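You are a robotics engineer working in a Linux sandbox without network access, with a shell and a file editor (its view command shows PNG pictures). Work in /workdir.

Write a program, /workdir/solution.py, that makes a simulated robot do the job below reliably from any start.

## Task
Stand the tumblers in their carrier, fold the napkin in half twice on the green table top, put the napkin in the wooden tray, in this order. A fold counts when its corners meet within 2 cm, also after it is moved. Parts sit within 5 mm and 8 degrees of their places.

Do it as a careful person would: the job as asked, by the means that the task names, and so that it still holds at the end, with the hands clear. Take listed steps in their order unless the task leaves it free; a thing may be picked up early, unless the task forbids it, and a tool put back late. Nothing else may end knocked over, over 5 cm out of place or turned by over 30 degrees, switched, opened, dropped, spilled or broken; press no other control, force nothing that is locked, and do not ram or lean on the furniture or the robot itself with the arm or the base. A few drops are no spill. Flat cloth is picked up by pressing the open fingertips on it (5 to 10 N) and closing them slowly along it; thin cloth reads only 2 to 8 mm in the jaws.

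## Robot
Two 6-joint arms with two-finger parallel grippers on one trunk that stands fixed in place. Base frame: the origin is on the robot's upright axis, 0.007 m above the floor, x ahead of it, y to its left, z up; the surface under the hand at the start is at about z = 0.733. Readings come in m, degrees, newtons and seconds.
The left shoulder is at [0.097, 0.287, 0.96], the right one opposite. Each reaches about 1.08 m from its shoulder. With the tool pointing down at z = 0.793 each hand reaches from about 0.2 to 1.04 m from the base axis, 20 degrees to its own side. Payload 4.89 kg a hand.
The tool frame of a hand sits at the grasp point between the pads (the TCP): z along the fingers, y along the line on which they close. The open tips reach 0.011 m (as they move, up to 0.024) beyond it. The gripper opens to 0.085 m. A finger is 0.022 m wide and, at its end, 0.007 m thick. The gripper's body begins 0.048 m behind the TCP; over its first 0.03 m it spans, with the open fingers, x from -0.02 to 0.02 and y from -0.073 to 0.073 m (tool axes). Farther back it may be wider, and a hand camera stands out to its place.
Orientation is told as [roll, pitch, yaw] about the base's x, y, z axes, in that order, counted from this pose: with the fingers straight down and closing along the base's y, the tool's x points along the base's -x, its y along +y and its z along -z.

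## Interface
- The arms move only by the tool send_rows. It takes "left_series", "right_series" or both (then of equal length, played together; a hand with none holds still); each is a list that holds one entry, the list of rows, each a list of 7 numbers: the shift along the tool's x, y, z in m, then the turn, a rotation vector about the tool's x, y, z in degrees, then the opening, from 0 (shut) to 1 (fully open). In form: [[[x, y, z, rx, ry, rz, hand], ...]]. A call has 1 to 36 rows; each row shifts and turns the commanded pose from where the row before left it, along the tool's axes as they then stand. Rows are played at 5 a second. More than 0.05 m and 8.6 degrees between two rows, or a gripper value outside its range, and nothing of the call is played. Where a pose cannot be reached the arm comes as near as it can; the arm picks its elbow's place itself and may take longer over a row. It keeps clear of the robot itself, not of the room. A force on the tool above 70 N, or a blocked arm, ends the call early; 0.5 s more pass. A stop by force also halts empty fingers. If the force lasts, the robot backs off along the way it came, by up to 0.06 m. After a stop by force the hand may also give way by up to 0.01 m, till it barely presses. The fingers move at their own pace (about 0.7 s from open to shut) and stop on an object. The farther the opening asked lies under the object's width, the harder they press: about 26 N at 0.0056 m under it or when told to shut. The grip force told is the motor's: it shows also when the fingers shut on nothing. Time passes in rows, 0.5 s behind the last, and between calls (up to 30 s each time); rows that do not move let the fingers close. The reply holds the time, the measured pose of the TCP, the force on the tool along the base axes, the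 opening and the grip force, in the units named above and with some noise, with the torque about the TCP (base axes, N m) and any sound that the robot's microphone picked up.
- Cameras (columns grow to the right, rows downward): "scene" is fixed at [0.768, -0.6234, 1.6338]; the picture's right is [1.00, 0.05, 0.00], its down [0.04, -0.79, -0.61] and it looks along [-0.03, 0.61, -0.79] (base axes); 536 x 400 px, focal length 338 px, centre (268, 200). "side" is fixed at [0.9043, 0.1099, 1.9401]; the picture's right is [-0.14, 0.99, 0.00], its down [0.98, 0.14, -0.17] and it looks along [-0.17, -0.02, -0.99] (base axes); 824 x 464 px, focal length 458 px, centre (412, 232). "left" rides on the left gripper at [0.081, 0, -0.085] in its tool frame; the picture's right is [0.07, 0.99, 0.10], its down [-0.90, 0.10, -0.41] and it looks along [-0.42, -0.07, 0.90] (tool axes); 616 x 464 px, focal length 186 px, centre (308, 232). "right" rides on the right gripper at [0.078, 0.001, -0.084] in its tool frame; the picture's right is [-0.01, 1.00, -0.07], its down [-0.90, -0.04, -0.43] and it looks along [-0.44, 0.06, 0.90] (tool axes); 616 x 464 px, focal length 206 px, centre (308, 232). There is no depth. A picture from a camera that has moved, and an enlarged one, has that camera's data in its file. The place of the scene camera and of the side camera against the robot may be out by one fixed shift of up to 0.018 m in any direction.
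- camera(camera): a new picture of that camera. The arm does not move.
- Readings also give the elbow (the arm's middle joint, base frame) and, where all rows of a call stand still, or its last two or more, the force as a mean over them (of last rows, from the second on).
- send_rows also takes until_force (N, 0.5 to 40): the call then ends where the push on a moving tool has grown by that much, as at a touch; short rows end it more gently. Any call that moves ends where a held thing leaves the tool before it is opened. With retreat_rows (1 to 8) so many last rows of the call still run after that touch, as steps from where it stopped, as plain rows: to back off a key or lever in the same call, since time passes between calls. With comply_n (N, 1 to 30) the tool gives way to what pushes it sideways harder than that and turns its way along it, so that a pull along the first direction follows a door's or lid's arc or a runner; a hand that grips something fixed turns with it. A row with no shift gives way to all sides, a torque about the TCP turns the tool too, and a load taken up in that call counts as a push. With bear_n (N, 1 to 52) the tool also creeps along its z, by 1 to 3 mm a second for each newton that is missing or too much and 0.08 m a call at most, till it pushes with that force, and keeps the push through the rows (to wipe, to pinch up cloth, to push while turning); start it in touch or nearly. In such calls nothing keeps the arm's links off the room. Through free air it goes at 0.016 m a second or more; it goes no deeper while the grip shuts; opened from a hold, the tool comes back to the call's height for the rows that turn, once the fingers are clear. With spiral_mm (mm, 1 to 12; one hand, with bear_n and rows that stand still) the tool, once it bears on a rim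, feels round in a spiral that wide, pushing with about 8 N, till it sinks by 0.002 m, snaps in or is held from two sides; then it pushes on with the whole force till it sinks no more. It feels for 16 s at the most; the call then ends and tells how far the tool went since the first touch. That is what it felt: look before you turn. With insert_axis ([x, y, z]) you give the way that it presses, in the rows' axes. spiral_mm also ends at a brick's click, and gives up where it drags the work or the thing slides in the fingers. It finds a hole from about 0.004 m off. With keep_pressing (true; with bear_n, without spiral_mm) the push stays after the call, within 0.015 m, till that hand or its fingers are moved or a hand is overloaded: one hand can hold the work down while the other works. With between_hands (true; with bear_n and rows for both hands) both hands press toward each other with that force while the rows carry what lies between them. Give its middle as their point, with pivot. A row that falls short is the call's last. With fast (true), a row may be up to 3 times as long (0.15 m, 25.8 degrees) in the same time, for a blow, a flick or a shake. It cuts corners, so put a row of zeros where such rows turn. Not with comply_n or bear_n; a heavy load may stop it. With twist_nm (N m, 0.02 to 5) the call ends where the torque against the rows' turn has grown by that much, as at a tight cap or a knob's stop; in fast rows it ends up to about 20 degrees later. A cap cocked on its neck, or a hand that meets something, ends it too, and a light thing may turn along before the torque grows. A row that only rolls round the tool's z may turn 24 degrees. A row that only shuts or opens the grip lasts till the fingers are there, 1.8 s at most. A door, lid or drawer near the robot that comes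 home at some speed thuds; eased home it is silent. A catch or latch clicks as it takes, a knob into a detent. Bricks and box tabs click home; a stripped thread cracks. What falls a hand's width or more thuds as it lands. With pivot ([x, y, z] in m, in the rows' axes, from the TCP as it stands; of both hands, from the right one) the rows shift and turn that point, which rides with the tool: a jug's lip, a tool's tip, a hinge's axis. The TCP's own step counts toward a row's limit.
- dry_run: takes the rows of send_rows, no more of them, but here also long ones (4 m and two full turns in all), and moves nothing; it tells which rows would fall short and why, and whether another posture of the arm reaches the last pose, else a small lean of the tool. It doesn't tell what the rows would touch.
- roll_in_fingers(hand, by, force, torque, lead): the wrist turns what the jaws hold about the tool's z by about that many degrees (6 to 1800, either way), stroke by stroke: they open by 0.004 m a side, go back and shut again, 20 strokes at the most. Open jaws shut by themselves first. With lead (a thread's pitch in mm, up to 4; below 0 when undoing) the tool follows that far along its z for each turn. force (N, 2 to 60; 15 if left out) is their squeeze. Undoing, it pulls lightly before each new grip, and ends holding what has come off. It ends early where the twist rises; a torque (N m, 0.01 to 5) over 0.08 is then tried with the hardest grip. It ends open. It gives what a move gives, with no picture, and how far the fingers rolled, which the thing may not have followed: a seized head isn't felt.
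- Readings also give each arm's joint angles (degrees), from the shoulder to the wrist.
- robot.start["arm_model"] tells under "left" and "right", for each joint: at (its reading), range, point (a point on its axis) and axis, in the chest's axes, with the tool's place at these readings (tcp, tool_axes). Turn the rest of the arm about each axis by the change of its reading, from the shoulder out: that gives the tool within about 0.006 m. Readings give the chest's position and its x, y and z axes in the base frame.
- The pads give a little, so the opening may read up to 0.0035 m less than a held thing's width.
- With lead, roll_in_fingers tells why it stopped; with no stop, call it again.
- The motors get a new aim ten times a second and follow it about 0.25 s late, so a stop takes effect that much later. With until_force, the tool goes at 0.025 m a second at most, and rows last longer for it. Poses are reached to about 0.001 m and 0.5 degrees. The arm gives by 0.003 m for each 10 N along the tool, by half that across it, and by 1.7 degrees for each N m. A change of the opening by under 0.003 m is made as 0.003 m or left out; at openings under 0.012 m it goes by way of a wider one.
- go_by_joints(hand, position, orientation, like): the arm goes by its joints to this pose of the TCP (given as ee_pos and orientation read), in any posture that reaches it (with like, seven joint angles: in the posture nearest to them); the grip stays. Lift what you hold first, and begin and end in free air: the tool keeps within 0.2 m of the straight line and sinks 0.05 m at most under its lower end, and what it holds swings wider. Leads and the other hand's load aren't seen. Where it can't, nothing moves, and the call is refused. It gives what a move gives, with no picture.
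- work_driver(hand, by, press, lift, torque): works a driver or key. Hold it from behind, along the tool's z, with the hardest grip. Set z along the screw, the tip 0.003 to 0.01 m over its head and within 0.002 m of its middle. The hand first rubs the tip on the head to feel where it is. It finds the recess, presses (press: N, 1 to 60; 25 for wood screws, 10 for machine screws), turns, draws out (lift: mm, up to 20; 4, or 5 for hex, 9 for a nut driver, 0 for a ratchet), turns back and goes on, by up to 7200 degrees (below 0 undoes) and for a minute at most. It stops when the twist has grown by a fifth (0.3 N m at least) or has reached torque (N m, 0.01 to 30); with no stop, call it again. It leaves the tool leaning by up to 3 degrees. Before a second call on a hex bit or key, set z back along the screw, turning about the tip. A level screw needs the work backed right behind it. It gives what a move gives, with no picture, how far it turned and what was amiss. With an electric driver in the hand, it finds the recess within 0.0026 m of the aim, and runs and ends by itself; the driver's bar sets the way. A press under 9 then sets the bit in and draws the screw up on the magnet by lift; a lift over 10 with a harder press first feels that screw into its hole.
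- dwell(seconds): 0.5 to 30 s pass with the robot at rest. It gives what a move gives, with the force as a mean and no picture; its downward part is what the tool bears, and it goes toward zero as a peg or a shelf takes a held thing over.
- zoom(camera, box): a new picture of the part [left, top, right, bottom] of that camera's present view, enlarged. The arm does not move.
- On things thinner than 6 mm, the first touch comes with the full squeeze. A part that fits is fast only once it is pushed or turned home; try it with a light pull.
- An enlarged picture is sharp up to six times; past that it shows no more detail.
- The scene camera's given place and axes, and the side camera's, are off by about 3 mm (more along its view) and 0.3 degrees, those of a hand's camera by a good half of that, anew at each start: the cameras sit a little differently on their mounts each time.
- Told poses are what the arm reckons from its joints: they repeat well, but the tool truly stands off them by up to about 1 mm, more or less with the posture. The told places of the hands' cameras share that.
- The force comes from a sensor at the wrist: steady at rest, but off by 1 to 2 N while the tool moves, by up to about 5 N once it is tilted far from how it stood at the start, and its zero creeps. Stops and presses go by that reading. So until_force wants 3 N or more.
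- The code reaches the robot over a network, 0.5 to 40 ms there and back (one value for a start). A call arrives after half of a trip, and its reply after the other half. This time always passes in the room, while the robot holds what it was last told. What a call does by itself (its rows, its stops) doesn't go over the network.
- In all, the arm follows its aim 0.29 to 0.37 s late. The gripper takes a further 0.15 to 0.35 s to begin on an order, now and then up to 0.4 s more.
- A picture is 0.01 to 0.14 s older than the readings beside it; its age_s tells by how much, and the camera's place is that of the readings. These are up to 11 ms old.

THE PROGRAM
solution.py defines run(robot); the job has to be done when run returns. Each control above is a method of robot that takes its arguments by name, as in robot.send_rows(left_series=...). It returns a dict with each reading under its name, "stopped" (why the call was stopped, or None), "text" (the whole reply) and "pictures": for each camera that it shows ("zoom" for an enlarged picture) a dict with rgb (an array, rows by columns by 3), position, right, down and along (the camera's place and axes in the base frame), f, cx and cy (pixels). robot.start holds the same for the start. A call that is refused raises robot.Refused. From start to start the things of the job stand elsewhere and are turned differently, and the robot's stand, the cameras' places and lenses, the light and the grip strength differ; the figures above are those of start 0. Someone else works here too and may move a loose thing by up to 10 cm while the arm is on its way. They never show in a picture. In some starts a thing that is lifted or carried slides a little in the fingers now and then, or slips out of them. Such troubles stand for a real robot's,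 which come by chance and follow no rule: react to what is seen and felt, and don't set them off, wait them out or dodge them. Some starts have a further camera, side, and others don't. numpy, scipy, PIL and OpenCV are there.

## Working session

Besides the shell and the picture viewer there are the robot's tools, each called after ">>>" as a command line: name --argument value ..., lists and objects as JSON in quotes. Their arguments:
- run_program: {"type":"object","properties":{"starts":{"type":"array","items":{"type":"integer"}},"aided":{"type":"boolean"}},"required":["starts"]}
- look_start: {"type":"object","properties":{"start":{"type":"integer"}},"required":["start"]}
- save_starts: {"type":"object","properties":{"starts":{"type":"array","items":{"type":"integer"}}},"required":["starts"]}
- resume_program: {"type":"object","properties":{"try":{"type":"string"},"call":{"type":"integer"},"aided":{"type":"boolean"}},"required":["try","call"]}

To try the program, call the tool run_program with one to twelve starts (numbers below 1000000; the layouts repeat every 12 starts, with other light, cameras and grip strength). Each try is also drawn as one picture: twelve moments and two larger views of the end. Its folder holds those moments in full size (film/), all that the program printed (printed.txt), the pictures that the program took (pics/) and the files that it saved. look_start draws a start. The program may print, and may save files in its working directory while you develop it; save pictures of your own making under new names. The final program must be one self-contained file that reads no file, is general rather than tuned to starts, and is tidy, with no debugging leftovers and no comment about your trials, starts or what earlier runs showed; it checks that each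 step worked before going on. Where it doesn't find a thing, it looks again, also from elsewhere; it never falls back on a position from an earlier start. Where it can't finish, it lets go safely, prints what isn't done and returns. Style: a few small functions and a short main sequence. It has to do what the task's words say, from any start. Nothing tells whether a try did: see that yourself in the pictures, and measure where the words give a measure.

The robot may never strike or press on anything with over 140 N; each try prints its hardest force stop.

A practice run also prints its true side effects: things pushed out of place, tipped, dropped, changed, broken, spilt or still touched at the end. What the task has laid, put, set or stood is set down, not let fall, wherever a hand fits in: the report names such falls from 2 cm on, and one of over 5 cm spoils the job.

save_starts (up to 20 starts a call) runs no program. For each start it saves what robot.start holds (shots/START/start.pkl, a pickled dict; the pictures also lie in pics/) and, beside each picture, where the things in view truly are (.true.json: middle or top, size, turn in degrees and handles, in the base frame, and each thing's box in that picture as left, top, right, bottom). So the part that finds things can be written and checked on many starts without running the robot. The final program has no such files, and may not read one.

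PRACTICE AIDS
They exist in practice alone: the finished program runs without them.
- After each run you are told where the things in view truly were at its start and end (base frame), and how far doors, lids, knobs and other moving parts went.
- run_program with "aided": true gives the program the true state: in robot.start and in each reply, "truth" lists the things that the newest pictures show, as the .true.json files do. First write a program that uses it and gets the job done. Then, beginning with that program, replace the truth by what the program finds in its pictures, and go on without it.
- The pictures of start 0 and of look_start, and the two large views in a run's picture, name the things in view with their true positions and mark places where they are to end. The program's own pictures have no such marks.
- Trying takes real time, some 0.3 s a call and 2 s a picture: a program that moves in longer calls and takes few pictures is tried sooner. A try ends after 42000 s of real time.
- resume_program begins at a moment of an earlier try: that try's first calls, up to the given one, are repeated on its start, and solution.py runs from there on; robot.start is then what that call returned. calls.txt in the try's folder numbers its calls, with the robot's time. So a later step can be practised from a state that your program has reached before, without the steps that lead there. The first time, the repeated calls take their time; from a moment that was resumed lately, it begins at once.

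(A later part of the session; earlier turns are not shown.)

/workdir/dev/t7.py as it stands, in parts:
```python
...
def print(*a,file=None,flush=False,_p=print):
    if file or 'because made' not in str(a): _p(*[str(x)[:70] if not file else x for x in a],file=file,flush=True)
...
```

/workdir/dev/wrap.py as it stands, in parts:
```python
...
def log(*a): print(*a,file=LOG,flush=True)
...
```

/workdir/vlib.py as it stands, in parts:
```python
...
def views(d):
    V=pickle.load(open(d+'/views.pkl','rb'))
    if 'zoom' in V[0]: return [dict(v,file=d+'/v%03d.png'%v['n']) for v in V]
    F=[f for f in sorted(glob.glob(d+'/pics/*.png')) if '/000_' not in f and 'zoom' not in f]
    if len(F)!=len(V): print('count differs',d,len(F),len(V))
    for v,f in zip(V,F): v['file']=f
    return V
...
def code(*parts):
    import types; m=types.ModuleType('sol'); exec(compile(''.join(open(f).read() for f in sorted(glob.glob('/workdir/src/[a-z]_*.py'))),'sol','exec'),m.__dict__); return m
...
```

>>> run_program --starts '[204,205,206,207,208,209,210,211,212,213,214,215]' --aided true

```text
start 204: the program ran to its end; ended at 351 s after 236 calls; force stops 0; side effects: none; picture: runs/028_start204/film.png
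truly, at the start (base frame, m): tumbler carrier middle [0.947, 0.45, 0.79], turned -45.0 degrees; steel tea tumbler middle [0.661, 0.309, 0.767], turned -81.0 degrees; steel tea tumbler middle [0.639, 0.391, 0.767], turned -85.0 degrees; steel tea tumbler middle [0.693, 0.631, 0.767], turned -56.0 degrees; steel tea tumbler middle [0.759, 0.311, 0.767], turned -90.0 degrees; steel tea tumbler middle [0.645, 0.514, 0.767], turned -174.0 degrees; steel tea tumbler middle [0.777, 0.533, 0.767], turned -83.0 degrees; napkin middle [0.823, 0.071, 0.734], its own corners [[0.645, 0.248, 0.733], [0.644, -0.104, 0.733], [1.001, -0.105, 0.733], [1.002, 0.247, 0.733]], 100% lying open; green table top top [0.938, 0.091, 0.733], turned -90.0 degrees; tea tray top [0.808, -0.297, 0.738], turned -103.0 degrees; wooden tray middle [0.808, -0.297, 0.744], turned -103.0 degrees
truly, at the end (base frame, m): tumbler carrier middle [0.947, 0.45, 0.79], turned -45.0 degrees; steel tea tumbler middle [0.9, 0.493, 0.771], turned -61.0 degrees; steel tea tumbler middle [0.929, 0.388, 0.771], turned -55.0 degrees; steel tea tumbler middle [0.964, 0.51, 0.771], turned -103.0 degrees; steel tea tumbler middle [0.99, 0.406, 0.771], turned -97.0 degrees; steel tea tumbler middle [1.122, 0.338, 0.017], turned -142.0 degrees; steel tea tumbler middle [1.008, 0.467, 0.771], turned -103.0 degrees; napkin middle [0.823, 0.071, 0.734], its own corners [[0.645, 0.248, 0.733], [0.644, -0.104, 0.733], [1.001, -0.105, 0.733], [1.002, 0.247, 0.734]], 100% lying open; green table top top [0.938, 0.091, 0.733], turned -90.0 degrees; tea tray top [0.808, -0.297, 0.738], turned -103.0 degrees; wooden tray middle [0.808, -0.297, 0.744], turned -103.0 degrees
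Looking again, because the tea set is not to be seen.
Looking again, because the tea set is not to be seen.
Looking again, because the tea set is not to be seen.
Looking again, because the tea set is not to be seen.
ERR Trouble('the tumbler is not to be seen')

start 205: the program ran to its end; ended at 389 s after 260 calls; force stops 0; side effects: none; picture: runs/028_start205/film.png
truly, at the start (base frame, m): tumbler carrier middle [0.914, 0.455, 0.805], turned -90.0 degrees; steel tea tumbler middle [0.657, 0.364, 0.783], turned -159.0 degrees; steel tea tumbler middle [0.599, 0.458, 0.783], turned 98.0 degrees; steel tea tumbler middle [0.778, 0.408, 0.783], turned 81.0 degrees; steel tea tumbler middle [0.811, 0.652, 0.783], turned 14.0 degrees; steel tea tumbler middle [0.664, 0.607, 0.783], turned -93.0 degrees; steel tea tumbler middle [0.691, 0.534, 0.783], turned -154.0 degrees; napkin middle [0.855, 0.113, 0.749], its own corners [[0.662, 0.272, 0.749], [0.693, -0.079, 0.749], [1.049, -0.047, 0.749], [1.017, 0.304, 0.749]], 100% lying open; green table top top [0.961, 0.136, 0.748], turned -84.0 degrees; tea tray top [0.843, -0.249, 0.753], turned -88.0 degrees
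truly, at the end (base frame, m): tumbler carrier middle [0.913, 0.456, 0.805], turned -90.0 degrees; steel tea tumbler middle [0.856, 0.487, 0.787], turned 174.0 degrees; steel tea tumbler middle [0.912, 0.392, 0.787], turned -151.0 degrees; steel tea tumbler middle [0.966, 0.488, 0.787], turned -38.0 degrees; steel tea tumbler middle [0.967, 0.425, 0.787], turned 127.0 degrees; steel tea tumbler middle [0.438, 0.087, 0.043], turned -2.0 degrees; steel tea tumbler middle [0.911, 0.519, 0.787], turned -178.0 degrees; napkin middle [0.855, 0.113, 0.749], its own corners [[0.662, 0.272, 0.749], [0.693, -0.079, 0.749], [1.049, -0.047, 0.749], [1.017, 0.304, 0.749]], 100% lying open; green table top top [0.961, 0.136, 0.748], turned -84.0 degrees; tea tray top [0.843, -0.249, 0.753], turned -88.0 degrees
Looking again, because the tumbler is no longer where it was.
Looking again, because the tumbler slipped from the fingers.
Looking again, because the tumbler is not to be seen.
Looking again, because the tumbler is not to be seen.
Looking again, because the tumbler is not to be seen.
Looking again, because the tumbler is not to be seen.
ERR Trouble('the tumbler is not to be seen')

start 206: the program ran to its end; ended at 324 s after 191 calls; force stops 0; side effects: none; picture: runs/028_start206/film.png
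truly, at the start (base frame, m): tumbler carrier middle [0.897, 0.402, 0.806], turned 96.0 degrees; steel tea tumbler middle [0.632, 0.297, 0.782], turned 51.0 degrees; steel tea tumbler middle [0.633, 0.41, 0.782], turned -87.0 degrees; steel tea tumbler middle [0.596, 0.617, 0.782], turned -85.0 degrees; steel tea tumbler middle [0.712, 0.308, 0.782], turned 178.0 degrees; steel tea tumbler middle [0.717, 0.458, 0.782], turned -83.0 degrees; steel tea tumbler middle [0.707, 0.575, 0.782], turned 101.0 degrees; napkin middle [0.817, 0.068, 0.747], its own corners [[0.622, 0.226, 0.747], [0.655, -0.125, 0.747], [1.011, -0.091, 0.747], [0.978, 0.26, 0.747]], 100% lying open; green table top top [0.944, 0.088, 0.746], turned -85.0 degrees; tea tray top [0.897, -0.291, 0.751], turned -57.0 degrees
truly, at the end (base frame, m): tumbler carrier middle [0.897, 0.402, 0.806], turned 96.0 degrees; steel tea tumbler middle [0.835, 0.429, 0.786], turned 102.0 degrees; steel tea tumbler middle [0.902, 0.335, 0.786], turned -24.0 degrees; steel tea tumbler middle [0.842, 0.364, 0.786], turned -58.0 degrees; steel tea tumbler middle [0.951, 0.441, 0.786], turned 77.0 degrees; steel tea tumbler middle [0.958, 0.376, 0.786], turned 32.0 degrees; steel tea tumbler middle [0.89, 0.469, 0.786], turned 59.0 degrees; napkin middle [0.817, 0.068, 0.747], its own corners [[0.622, 0.226, 0.747], [0.655, -0.125, 0.747], [1.011, -0.091, 0.747], [0.978, 0.26, 0.747]], 100% lying open; green table top top [0.944, 0.088, 0.746], turned -85.0 degrees; tea tray top [0.897, -0.291, 0.751], turned -57.0 degrees

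start 207: the program ran to its end; ended at 333 s after 212 calls; force stops 0; side effects: the hand isn't clear of tea tumbler0; picture: runs/028_start207/film.png
truly, at the start (base frame, m): tumbler carrier middle [0.892, 0.333, 0.792], turned -178.0 degrees; steel tea tumbler middle [0.654, 0.296, 0.77], turned 33.0 degrees; steel tea tumbler middle [0.694, 0.414, 0.77], turned -177.0 degrees; steel tea tumbler middle [0.617, 0.432, 0.77], turned -35.0 degrees; steel tea tumbler middle [0.721, 0.251, 0.77], turned -113.0 degrees; steel tea tumbler middle [0.736, 0.344, 0.77], turned -83.0 degrees; steel tea tumbler middle [0.818, 0.57, 0.77], turned 51.0 degrees; napkin middle [0.802, 0.025, 0.739], its own corners [[0.624, 0.186, 0.736], [0.647, -0.171, 0.739], [0.9, 0.051, 0.738], [0.981, 0.191, 0.736]], 83% lying open; green table top top [0.925, 0.015, 0.736], turned -89.0 degrees; tea tray top [0.859, -0.317, 0.741], turned -82.0 degrees
truly, at the end (base frame, m): tumbler carrier middle [0.889, 0.335, 0.792], turned -177.0 degrees; steel tea tumbler middle [0.84, 0.268, 0.8], turned 35.0 degrees; steel tea tumbler middle [0.827, 0.332, 0.774], turned 130.0 degrees; steel tea tumbler middle [0.855, 0.387, 0.774], turned -47.0 degrees; steel tea tumbler middle [0.918, 0.297, 0.787], turned 18.0 degrees; steel tea tumbler middle [0.952, 0.338, 0.774], turned -22.0 degrees; steel tea tumbler middle [0.916, 0.39, 0.774], turned -20.0 degrees; napkin middle [0.802, 0.025, 0.739], its own corners [[0.624, 0.186, 0.736], [0.647, -0.171, 0.739], [0.9, 0.051, 0.738], [0.981, 0.191, 0.736]], 83% lying open; green table top top [0.925, 0.015, 0.736], turned -89.0 degrees; tea tray top [0.859, -0.317, 0.741], turned -82.0 degrees; wooden tray middle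 [0.859, -0.317, 0.747], turned -82.0 degrees
Looking again, because the tumbler is no longer where it was.
Looking again, because stopped in row 2 (left hand): the held thing le
Looking again, because the fingers shut on nothing.
Looking again, because the tumbler is no longer where it was.
Looking again, because the fingers shut on nothing.
Looking again, because the tumbler is no longer where it was.
Looking again, because stopped in row 3 (left hand): the held thing le
ERR Trouble('the tumbler is no longer where it was')

start 208: the program ran to its end; ended at 338 s after 211 calls; force stops 0; side effects: none; picture: runs/028_start208/film.png
truly, at the start (base frame, m): tumbler carrier middle [0.889, 0.51, 0.793], turned -154.0 degrees; steel tea tumbler middle [0.633, 0.362, 0.771], turned 144.0 degrees; steel tea tumbler middle [0.612, 0.457, 0.771], turned -107.0 degrees; steel tea tumbler middle [0.6, 0.536, 0.771], turned -78.0 degrees; steel tea tumbler middle [0.736, 0.363, 0.771], turned -72.0 degrees; steel tea tumbler middle [0.691, 0.477, 0.771], turned 61.0 degrees; steel tea tumbler middle [0.727, 0.593, 0.771], turned -2.0 degrees; napkin middle [0.88, 0.134, 0.737], its own corners [[0.688, 0.294, 0.737], [0.717, -0.057, 0.737], [1.073, -0.026, 0.737], [1.043, 0.325, 0.737]], 100% lying open; green table top top [0.941, 0.15, 0.736], turned -86.0 degrees; tea tray top [0.815, -0.229, 0.741], turned -120.0 degrees
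truly, at the end (base frame, m): tumbler carrier middle [0.889, 0.515, 0.793], turned -156.0 degrees; steel tea tumbler middle [0.883, 0.453, 0.775], turned 178.0 degrees; steel tea tumbler middle [0.83, 0.489, 0.775], turned 154.0 degrees; steel tea tumbler middle [0.836, 0.552, 0.775], turned -82.0 degrees; steel tea tumbler middle [0.939, 0.478, 0.775], turned -134.0 degrees; steel tea tumbler middle [0.894, 0.578, 0.775], turned 8.0 degrees; steel tea tumbler middle [0.946, 0.542, 0.775], turned -118.0 degrees; napkin middle [0.88, 0.134, 0.737], its own corners [[0.688, 0.294, 0.737], [0.717, -0.057, 0.737], [1.073, -0.026, 0.737], [1.043, 0.325, 0.737]], 100% lying open; green table top top [0.941, 0.15, 0.736], turned -86.0 degrees; tea tray top [0.815, -0.229, 0.741], turned -120.0 degrees; wooden tray middle [0.815, -0.229, 0.746], turned -120.0 degrees
Looking again, because stopped in row 6 (left hand): the held thing le
Looking again, because the tumbler slipped from the fingers.

start 209: the program ran to its end; ended at 360 s after 237 calls; force stops 0; side effects: none; picture: runs/028_start209/film.png
truly, at the start (base frame, m): tumbler carrier middle [0.938, 0.168, 0.794], turned -67.0 degrees; steel tea tumbler middle [0.669, 0.13, 0.772], turned 163.0 degrees; steel tea tumbler middle [0.694, 0.471, 0.772], turned 13.0 degrees; steel tea tumbler middle [0.697, 0.291, 0.772], turned -92.0 degrees; steel tea tumbler middle [0.91, 0.381, 0.772], turned -127.0 degrees; steel tea tumbler middle [0.766, 0.174, 0.772], turned -95.0 degrees; steel tea tumbler middle [0.814, 0.369, 0.772], turned -83.0 degrees; napkin middle [0.791, -0.124, 0.741], its own corners [[0.645, 0.073, 0.739], [0.604, -0.278, 0.739], [0.959, -0.312, 0.746],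 [0.845, 0.016, 0.742]], 86% lying open; green table top top [0.92, -0.137, 0.738], turned -97.0 degrees; tea tray top [0.837, -0.527, 0.743], turned -74.0 degrees
truly, at the end (base frame, m): tumbler carrier middle [0.937, 0.166, 0.794], turned -68.0 degrees; steel tea tumbler middle [0.961, 0.107, 0.776], turned -148.0 degrees; steel tea tumbler middle [0.914, 0.222, 0.776], turned 131.0 degrees; steel tea tumbler middle [0.974, 0.214, 0.776], turned -151.0 degrees; steel tea tumbler middle [0.898, 0.116, 0.776], turned 81.0 degrees; steel tea tumbler middle [0.998, 0.156, 0.776], turned -113.0 degrees; steel tea tumbler middle [0.165, 0.071, 0.08], turned 35.0 degrees; napkin middle [0.791, -0.124, 0.741], its own corners [[0.645, 0.073, 0.739], [0.604, -0.278, 0.739], [0.959, -0.312, 0.746], [0.845, 0.016, 0.742]], 86% lying open; green table top top [0.92, -0.137, 0.738], turned -97.0 degrees; tea tray top [0.837, -0.527, 0.743], turned -74.0 degrees; wooden tray middle [0.837, -0.527, 0.749], turned -74.0 degrees
Looking again, because stopped in row 18 (left hand): the held thing l
Looking again, because the tea set is not to be seen.
Looking again, because the tea set is not to be seen.
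Looking again, because the tea set is not to be seen.
Looking again, because the tea set is not to be seen.
ERR Trouble('the tea set is not to be seen')

start 210: the program ran to its end; ended at 314 s after 191 calls; force stops 0; side effects: none; picture: runs/028_start210/film.png
truly, at the start (base frame, m): tumbler carrier middle [0.96, 0.389, 0.8], turned -152.0 degrees; steel tea tumbler middle [0.759, 0.203, 0.775], turned -69.0 degrees; steel tea tumbler middle [0.623, 0.185, 0.775], turned -136.0 degrees; steel tea tumbler middle [0.599, 0.406, 0.775], turned 142.0 degrees; steel tea tumbler middle [0.609, 0.304, 0.775], turned -80.0 degrees; steel tea tumbler middle [0.741, 0.301, 0.775], turned -28.0 degrees; steel tea tumbler middle [0.707, 0.477, 0.775], turned -39.0 degrees; napkin middle [0.836, -0.034, 0.737], its own corners [[0.642, 0.124, 0.737], [0.674, -0.226, 0.737], [1.03, -0.194, 0.737], [0.997, 0.157, 0.737]], 99% lying open; green table top top [0.935, -0.022, 0.736], turned -87.0 degrees; tea tray top [0.842, -0.39, 0.741], turned -90.0 degrees
truly, at the end (base frame, m): tumbler carrier middle [0.96, 0.389, 0.8], turned -152.0 degrees; steel tea tumbler middle [0.898, 0.357, 0.779], turned 135.0 degrees; steel tea tumbler middle [0.957, 0.32, 0.779], turned -106.0 degrees; steel tea tumbler middle [0.9, 0.429, 0.779], turned -173.0 degrees; steel tea tumbler middle [0.963, 0.462, 0.779], turned -122.0 degrees; steel tea tumbler middle [1.021, 0.352, 0.779], turned 92.0 degrees; steel tea tumbler middle [1.025, 0.423, 0.779], turned -50.0 degrees; napkin middle [0.836, -0.034, 0.737], its own corners [[0.642, 0.124, 0.737], [0.674, -0.226, 0.737], [1.03, -0.194, 0.737], [0.997, 0.157, 0.737]], 99% lying open; green table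 top top [0.935, -0.022, 0.736], turned -87.0 degrees; tea tray top [0.842, -0.39, 0.741], turned -90.0 degrees; wooden tray middle [0.842, -0.39, 0.747], turned -90.0 degrees

start 211: the program ran to its end; ended at 361 s after 227 calls; force stops 0; side effects: none; picture: runs/028_start211/film.png
truly, at the start (base frame, m): tumbler carrier middle [0.942, 0.331, 0.792], turned 148.0 degrees; steel tea tumbler middle [0.672, 0.128, 0.768], turned -131.0 degrees; steel tea tumbler middle [0.719, 0.492, 0.768], turned 36.0 degrees; steel tea tumbler middle [0.669, 0.22, 0.768], turned -150.0 degrees; steel tea tumbler middle [0.791, 0.148, 0.768], turned -135.0 degrees; steel tea tumbler middle [0.737, 0.361, 0.768], turned 99.0 degrees; steel tea tumbler middle [0.926, 0.158, 0.768], turned 81.0 degrees; napkin middle [0.855, -0.132, 0.732], its own corners [[0.686, 0.052, 0.732], [0.668, -0.299, 0.732], [1.025, -0.317, 0.732], [1.042, 0.036, 0.732]], 99% lying open; green table top top [0.953, -0.121, 0.731], turned -93.0 degrees; tea tray top [0.878, -0.514, 0.736], turned -53.0 degrees
truly, at the end (base frame, m): tumbler carrier middle [0.946, 0.339, 0.792], turned 146.0 degrees; steel tea tumbler middle [0.953, 0.406, 0.772], turned -173.0 degrees; steel tea tumbler middle [1.145, -0.412, 0.017], turned 14.0 degrees; steel tea tumbler middle [1.008, 0.369, 0.772], turned -173.0 degrees; steel tea tumbler middle [1.002, 0.301, 0.772], turned -121.0 degrees; steel tea tumbler middle [0.941, 0.271, 0.772], turned 45.0 degrees; steel tea tumbler middle [1.186, 0.419, 0.757], turned 37.0 degrees; napkin middle [0.855, -0.132, 0.732], its own corners [[0.686, 0.052, 0.732], [0.668, -0.299, 0.732], [1.025, -0.317, 0.732], [1.042, 0.036, 0.732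]], 99% lying open; green table top top [0.953, -0.121, 0.731], turned -93.0 degrees; tea tray top [0.878, -0.514, 0.736], turned -53.0 degrees
Looking again, because the carrier is no longer where it was.
Looking again, because the tumbler did not go into its hole.
Looking again, because a hand did not get to its place.
Looking again, because a hand did not get to its place.
Looking again, because a hand did not get to its place.
Looking again, because a hand did not get to its place.
ERR Trouble('a hand did not get to its place')

start 212: the program ran to its end; ended at 370 s after 224 calls; force stops 0; side effects: none; picture: runs/028_start212/film.png
truly, at the start (base frame, m): tumbler carrier middle [0.942, 0.376, 0.793], turned 86.0 degrees; steel tea tumbler middle [0.692, 0.306, 0.77], turned -13.0 degrees; steel tea tumbler middle [0.774, 0.495, 0.77], turned -135.0 degrees; steel tea tumbler middle [0.652, 0.426, 0.77], turned 81.0 degrees; steel tea tumbler middle [0.77, 0.232, 0.77], turned -125.0 degrees; steel tea tumbler middle [0.777, 0.334, 0.77], turned 173.0 degrees; steel tea tumbler middle [0.783, 0.413, 0.77], turned -83.0 degrees; napkin middle [0.883, 0.004, 0.737], its own corners [[0.692, 0.165, 0.737], [0.718, -0.186, 0.737], [1.075, -0.159, 0.737], [1.047, 0.193, 0.737]], 100% lying open; green table top top [1.003, 0.013, 0.736], turned -86.0 degrees; tea tray top [0.904, -0.365, 0.741], turned -116.0 degrees
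truly, at the end (base frame, m): tumbler carrier middle [0.941, 0.376, 0.793], turned 86.0 degrees; steel tea tumbler middle [0.944, 0.439, 0.774], turned -61.0 degrees; steel tea tumbler middle [0.887, 0.412, 0.774], turned 106.0 degrees; steel tea tumbler middle [0.936, 0.312, 0.774], turned 99.0 degrees; steel tea tumbler middle [0.883, 0.35, 0.774], turned 156.0 degrees; steel tea tumbler middle [0.992, 0.34, 0.774], turned -66.0 degrees; steel tea tumbler middle [0.997, 0.404, 0.774], turned -138.0 degrees; napkin middle [0.883, 0.004, 0.737], its own corners [[0.692, 0.165, 0.737], [0.718, -0.186, 0.737], [1.075, -0.159, 0.737], [1.047, 0.193, 0.737]], 100% lying open; green table top top [1.003, 0.013, 0.736], turned -86.0 degrees; tea tray top [0.904, -0.365, 0.741], turned -116.0 degrees
Looking again, because stopped in row 5 (left hand): the held thing le

start 213: the program ran to its end; ended at 347 s after 211 calls; force stops 0; side effects: none; picture: runs/028_start213/film.png
truly, at the start (base frame, m): tumbler carrier middle [0.967, 0.445, 0.803], turned -25.0 degrees; steel tea tumbler middle [0.643, 0.311, 0.781], turned 165.0 degrees; steel tea tumbler middle [0.606, 0.411, 0.781], turned 111.0 degrees; steel tea tumbler middle [0.602, 0.532, 0.781], turned -131.0 degrees; steel tea tumbler middle [0.785, 0.324, 0.781], turned -82.0 degrees; steel tea tumbler middle [0.666, 0.569, 0.781], turned -8.0 degrees; steel tea tumbler middle [0.778, 0.464, 0.781], turned -12.0 degrees; napkin middle [0.815, 0.099, 0.749], its own corners [[0.639, 0.258, 0.747], [0.666, -0.094, 0.747], [0.797, -0.003, 0.747], [0.995, 0.277, 0.76]], 82% lying open; green table top top [0.95, 0.106, 0.746], turned -86.0 degrees; tea tray top [0.809, -0.239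, 0.751], turned -85.0 degrees; wooden tray middle [0.809, -0.239, 0.757], turned -85.0 degrees
truly, at the end (base frame, m): tumbler carrier middle [0.962, 0.448, 0.803], turned -24.0 degrees; steel tea tumbler middle [0.967, 0.386, 0.784], turned -158.0 degrees; steel tea tumbler middle [0.903, 0.473, 0.784], turned 157.0 degrees; steel tea tumbler middle [0.91, 0.412, 0.784], turned -69.0 degrees; steel tea tumbler middle [1.011, 0.485, 0.784], turned -45.0 degrees; steel tea tumbler middle [0.953, 0.51, 0.784], turned -57.0 degrees; steel tea tumbler middle [1.018, 0.423, 0.784], turned -6.0 degrees; napkin middle [0.815, 0.099, 0.749], its own corners [[0.639, 0.258, 0.747], [0.666, -0.094, 0.747], [0.797, -0.003, 0.747], [0.995, 0.277, 0.76]], 82% lying open; green table top top [0.95, 0.106, 0.746], turned -86.0 degrees; tea tray top [0.809, -0.239, 0.751], turned -85.0 degrees; wooden tray middle [0.809, -0.239, 0.757], turned -85.0 degrees
Looking again, because the tumbler slipped from the fingers.

start 214: the program ran to its end; ended at 269 s after 177 calls; force stops 0; side effects: none; picture: runs/028_start214/film.png
truly, at the start (base frame, m): tumbler carrier middle [0.922, 0.419, 0.803], turned 23.0 degrees; steel tea tumbler middle [0.868, 0.616, 0.78], turned -176.0 degrees; steel tea tumbler middle [0.675, 0.301, 0.78], turned 136.0 degrees; steel tea tumbler middle [0.681, 0.52, 0.78], turned -131.0 degrees; steel tea tumbler middle [0.764, 0.302, 0.78], turned -71.0 degrees; steel tea tumbler middle [0.758, 0.436, 0.78], turned -102.0 degrees; steel tea tumbler middle [0.692, 0.375, 0.78], turned 75.0 degrees; napkin middle [0.874, 0.071, 0.747], its own corners [[0.686, 0.236, 0.746], [0.706, -0.116, 0.746], [1.063, -0.095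, 0.746], [1.042, 0.257, 0.746]], 99% lying open; green table top top [0.971, 0.083, 0.746], turned -89.0 degrees; tea tray top [0.877, -0.323, 0.751], turned -117.0 degrees
truly, at the end (base frame, m): tumbler carrier middle [0.923, 0.419, 0.803], turned 23.0 degrees; steel tea tumbler middle [0.981, 0.445, 0.784], turned 178.0 degrees; steel tea tumbler middle [1.121, 0.926, 0.03], turned -47.0 degrees; steel tea tumbler middle [0.914, 0.355, 0.784], turned -94.0 degrees; steel tea tumbler middle [0.932, 0.482, 0.784], turned -119.0 degrees; steel tea tumbler middle [0.974, 0.381, 0.784], turned 12.0 degrees; steel tea tumbler middle [1.316, -0.413, 0.03], turned 32.0 degrees; napkin middle [0.874, 0.071, 0.747], its own corners [[0.686, 0.236, 0.746], [0.706, -0.116, 0.746], [1.063, -0.095, 0.746], [1.042, 0.257, 0.747]], 99% lying open; green table top top [0.971, 0.083, 0.746], turned -89.0 degrees; tea tray top [0.877, -0.323, 0.751], turned -117.0 degrees
Looking again, because the tea set is not to be seen.
Looking again, because the tea set is not to be seen.
Looking again, because the tea set is not to be seen.
ERR Trouble('the tea set is not to be seen')

start 215: the program ran to its end; ended at 439 s after 262 calls; force stops 0; side effects: none; picture: runs/028_start215/film.png
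truly, at the start (base frame, m): tumbler carrier middle [0.898, 0.373, 0.797], turned 117.0 degrees; steel tea tumbler middle [0.604, 0.285, 0.774], turned -103.0 degrees; steel tea tumbler middle [0.612, 0.395, 0.774], turned -90.0 degrees; steel tea tumbler middle [0.599, 0.562, 0.774], turned -41.0 degrees; steel tea tumbler middle [0.708, 0.284, 0.774], turned -93.0 degrees; steel tea tumbler middle [0.752, 0.415, 0.774], turned -116.0 degrees; steel tea tumbler middle [0.75, 0.54, 0.774], turned -15.0 degrees; napkin middle [0.806, 0.069, 0.738], its own corners [[0.608, 0.222, 0.738], [0.65, -0.128, 0.738], [1.005, -0.085, 0.738], [0.962, 0.265, 0.738]], 100% lying open; green table top top [0.925, 0.084, 0.737], turned -83.0 degrees; tea tray top [0.854, -0.327, 0.742], turned -100.0 degrees
truly, at the end (base frame, m): tumbler carrier middle [0.897, 0.372, 0.797], turned 117.0 degrees; steel tea tumbler middle [0.86, 0.315, 0.778], turned -170.0 degrees; steel tea tumbler middle [0.932, 0.428, 0.778], turned -168.0 degrees; steel tea tumbler middle [0.865, 0.431, 0.778], turned -61.0 degrees; steel tea tumbler middle [0.829, 0.375, 0.778], turned -52.0 degrees; steel tea tumbler middle [0.927, 0.313, 0.778], turned -88.0 degrees; steel tea tumbler middle [0.962, 0.369, 0.778], turned 105.0 degrees; napkin middle [0.806, 0.069, 0.738], its own corners [[0.608, 0.222, 0.738], [0.65, -0.128, 0.738], [1.005, -0.085, 0.738], [0.962, 0.265, 0.738]], 100% lying open; green table top top [0.925, 0.084, 0.737], turned -83.0 degrees; tea tray top [0.854, -0.327, 0.742], turned -100.0 degrees; wooden tray middle [0.854, -0.327, 0.748], turned -100.0 degrees
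Looking again, because the tumbler is no longer where it was.
Looking again, because the tumbler is no longer where it was.
Looking again, because the tumbler is no longer where it was.
Looking again, because the tumbler is no longer where it was.
```

```bash
cd /workdir; cat > q4.py <<'E'
from vlib import *
import re,sys
for d in sorted(glob.glob('runs/%s*'%sys.argv[1])):
    V=[v for v in views(d) if v['who'][-2:]==['stand_tumbler','seek'] and not v['zoom']]; n=0; print(d[-3:],end=': ')
    for l in open(d+'/log.txt'):
        m=re.match(r'#(\d+)',l); n=int(m[1]) if m else n
        if l.startswith('MADE') or (m and 'left the tool' in l):
            p=np.array(re.search(r'\[([^\]]*)\]',l)[1].split(),float)
            a=[v for v in V if v['n']<=n][-1]; b=[v for v in V if v['n']>n][:1]
            if not b: continue
            A=[t['centre'] for t in a['truth']['steel tea tumbler']]
            new=[t for t in b[0]['truth']['steel tea tumbler'] if min(np.linalg.norm(t['centre']-c) for c in A)>0.012]
            print('%s z%.2f@(%.2f,%.2f)->'%('M' if l.startswith('MADE') else 'N',p[2],*p[:2]),' '.join('FLOOR' if t['centre'][2]<0 else 'd%.2f/t%d%s'%(np.linalg.norm(t['centre'][:2]-p[:2]),t.get('tilt',0),'/high' if t['centre'][2]>0.046 else '') for t in new) or 'GONE',end=' | ')
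    print()
E
python3 q4.py 028; python3 q4.py 02[47]; python3 q4.py 020;  python3 q4.py 017
```

```text
204: M z0.18@(0.41,0.38)-> d0.02/t0 | M z0.09@(0.18,0.29)-> d0.07/t86 | M z0.17@(0.25,0.53)-> FLOOR | 
205: M z0.09@(0.26,0.30)-> d0.08/t86 | M z0.17@(0.30,0.32)-> d0.22/t86 d0.07/t0 | M z0.17@(0.22,0.52)-> FLOOR | N z0.07@(0.14,0.63)-> d0.01/t86 | 
206: M z0.17@(0.31,0.26)-> d0.09/t86 | M z0.17@(0.25,0.25)-> d0.03/t0 | M z0.17@(0.18,0.34)-> d0.15/t86 | 
207: M z0.17@(0.35,0.26)-> d0.02/t26/high | M z0.17@(0.28,0.27)-> d0.00/t0/high | M z0.17@(0.24,0.42)-> d0.13/t86 | N z0.20@(0.37,0.27)-> d0.03/t87/high | N z0.10@(0.36,0.29)-> GONE | N z0.12@(0.36,0.28)-> GONE | 
208: M z0.09@(0.19,0.56)-> d0.03/t44 | M z0.09@(0.16,0.45)-> d0.08/t86 | N z0.12@(0.09,0.42)-> d0.04/t86 | M z0.09@(0.16,0.53)-> d0.01/t0 | N z0.14@(0.14,0.69)-> d0.01/t0 | 
209: M z0.09@(0.35,0.37)-> d0.10/t86 | M z0.17@(0.35,0.34)-> d0.11/t180 | M z0.09@(0.15,0.43)-> d0.11/t86 d0.14/t86 | N z0.15@(0.09,0.30)-> FLOOR | 
210: M z0.10@(0.22,0.42)-> d0.05/t0 | M z0.10@(0.29,0.48)-> d0.12/t86 | M z0.10@(0.18,0.52)-> d0.11/t86 | 
211: M z0.17@(0.38,0.30)-> d0.07/t87/high | M z0.18@(0.37,0.43)-> d0.06/t52/high | M z0.11@(0.31,0.53)-> FLOOR | 
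212: M z0.17@(0.32,0.44)-> d0.11/t86 | M z0.17@(0.21,0.42)-> d0.14/t180 | M z0.09@(0.14,0.42)-> d0.14/t0/high | N z0.12@(0.34,0.55)-> d0.02/t86 | 
213: M z0.17@(0.32,0.56)-> d0.00/t0 | M z0.17@(0.29,0.36)-> d0.06/t86 | M z0.09@(0.12,0.43)-> d0.08/t86 | N z0.08@(0.11,0.52)-> d0.05/t86 | 
214: M z0.17@(0.28,0.32)-> d0.11/t86 | M z0.17@(0.16,0.27)-> FLOOR | M z0.09@(0.17,0.55)-> FLOOR | 
215: M z0.17@(0.40,0.43)-> d0.14/t86 | M z0.17@(0.34,0.18)-> d0.12/t86 | M z0.17@(0.38,0.24)-> d0.04/t0/high | 
198: 
210: 
218: 
223: 
224: 
226: N z0.09@(0.17,0.35)-> d0.04/t86 | N z0.09@(0.11,0.63)-> d0.02/t0 | 
230: N z0.17@(0.22,0.33)-> d0.14/t86 | N z0.14@(0.17,0.60)-> d0.10/t86 | 
234: 
245: 
246: 
249: N z0.17@(0.26,0.56)-> d0.06/t86 | N z0.07@(0.12,0.51)-> d0.03/t86 | 
194: 
195: 
197: N z0.17@(0.21,0.14)-> d0.08/t85 | N z0.14@(0.11,0.42)-> d0.21/t86 | N z0.13@(0.30,0.49)-> GONE | 
198: 
200: 
201: 
202: 
203: 
168: N z0.16@(0.06,0.51)-> d0.08/t86 | N z0.08@(0.12,0.64)-> d0.04/t86 | 
169: 
170: N z0.17@(0.22,0.33)-> d0.13/t86 | N z0.17@(0.08,0.47)-> d0.15/t86 | 
171: 
172: 
173: N z0.17@(0.06,0.48)-> d0.07/t86 | 
```

```bash
cd /workdir && cat > q5.py <<'E'
from vlib import *
import re,sys
S=code()
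for d in sorted(glob.glob('runs/%s*'%sys.argv[1])):
    V={v['n']:v for v in views(d)}; cur=None
    def flush():
        if cur: print(d[-3:],*cur)
    for l in open(d+'/log.txt'):
        m=re.match(r'#(\d+)',l)
        if not m: continue
        n=int(m[1])
        if 'LOOK' in l and 'see_tumbler' in l and V[n]['zoom']: last=V[n]
        if 'LOOK' in l and 'persist stand_tumbler seek' in l: flush(); cur=None
        if 'right_tumbler' in l and 'LOOK' not in l:
            p=np.array(re.search(r' l \[([^\]]*)\]',l)[1].split(),float); w=float(re.search(r' w([\d.]+)',l)[1])
            if 'travel' in l:
                t=min(last['truth']['steel tea tumbler'],key=lambda t:np.linalg.norm(t['centre'][:2]-p[:2]))
                cur=['#%d t%d z%.0f'%(n,t.get('tilt',0),t['centre'][2]*1e3)]; first=True
            elif cur is not None:
                name=l.split()[3].split('/')[-1]; name={'grip':'shut' if 'shut_on' in l else None,'carry':None if 'lower' in l and 'STOP' not in l else 'c','lower':'low','rise':'rise'}.get(name)
                if name=='shut' and first: cur.append('e(%.0f,%.0f)'%tuple((p[:2]-t['centre'][:2])*1e3)); first=False
                if name: cur.append('%s%s:%.0f%s'%(name,'%.0f'%(p[2]*1e3) if name in('shut','low') else '',w*1e3,' LOST' if 'left the tool' in l else ''))
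    flush()
E
python3 q5.py 028 | cut -c1-140
```

```text
204 #106 t86 z24 e(-5,4) shut35:50 c:50 low34:50 shut31:51 rise:51 low40:51
204 #127 t180 z34 e(-1,0) shut45:50 c:50 low45:50 shut41:50 rise:50 low33:49
204 #148 t86 z24 e(-2,-2) shut34:49 c:49 low34:49 shut30:51 rise:51 low44:51
205 #128 t86 z25 e(-3,2) shut34:51 c:51 low34:51 shut33:51 rise:24 LOST
205 #148 t86 z24 e(-3,1) shut34:51 c:51 low34:51 shut32:51 rise:51 low45:51
206 #121 t86 z26 e(-0,-1) shut36:52 c:52 low35:52 shut31:53 rise:53 low45:53
206 #157 t86 z26 e(1,-1) shut36:52 c:52 low35:52 shut34:52 rise:52 low42:52
207 #113 t26 z47 e(15,-6) shut93:52 c:24 LOST
207 #127 t87 z53 e(6,-8) shut96:24
207 #139 t86 z24 e(-4,5) shut34:49 c:49 low34:49 shut32:50 rise:50 low44:50
207 #182 t108 z52 e(4,-7) shut95:22 LOST
207 #201 t98 z52 e(5,-13) shut79:44
208 #109 t86 z24 e(-2,-0) shut34:50
208 #121 t86 z24 e(-1,2) shut34:50 c:50 low33:50 shut33:50 rise:50 low41:50
208 #170 t41 z38 e(20,-4) shut49:54 c:54 low48:54
208 #186 t86 z24 e(1,2) shut34:49
209 #106 t180 z34 e(-6,-1) shut44:48 c:24 LOST
209 #119 t86 z24 e(0,1) shut34:49 c:49 low34:49 shut30:50 rise:50 low46:50
209 #155 t86 z24 e(-4,0) shut34:49 c:49 low34:49 shut32:50 rise:50 low45:50
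210 #121 t86 z27 e(-4,1) shut36:56 c:56 low36:56 shut35:57 rise:57 low51:56
210 #157 t86 z27 e(-4,-1) shut36:56 c:56 low35:56 shut35:56 rise:56 low46:56
211 #150 t86 z26 e(-2,2) shut36:53 c:53 low35:53 shut34:54 rise:54 low46:54
211 #187 t0 z41
211 #197 t86 z26
211 #207 t86 z26
211 #217 t86 z26
211 #227 t0 z41
212 #121 t180 z34 e(-1,0) shut45:48 c:48 low72:45 shut41:49 rise:49 low40:49
212 #142 t86 z24 e(-1,2) shut34:49 c:49 low34:49 shut30:50 rise:50 low43:50
212 #163 t86 z24 e(-0,2) shut35:49
212 #175 t86 z24 e(-1,2) shut35:49 c:48 low35:48 shut30:50 rise:50 low42:50
213 #121 t86 z23 e(-4,-0) shut34:49 c:49 low34:49 shut30:50 rise:50
213 #141 t86 z23 e(1,2) shut34:50 c:50 low33:49 shut31:50 rise:50 low41:50
213 #177 t86 z23 e(-2,-1) shut34:50 c:50 low34:50 shut32:50 rise:50 low44:50
214 #109 t86 z25 e(-2,1) shut34:50 c:50 low33:50 shut33:50 rise:50 low44:50
215 #113 t86 z26 e(-3,-2) shut34:53 c:53 low33:53 shut33:54 rise:54 low49:54
215 #149 t86 z26 e(-2,5) shut35:52 c:52 low35:52 shut32:54 rise:54 low46:53
215 #199 t0 z69 e(-9,4) shut99:55 c:55 low66:55 shut31:50 rise:50 low36:50
215 #221 t86 z26 e(-5,0) shut36:53 c:53 low36:53 shut33:54 rise:54 low48:54
```

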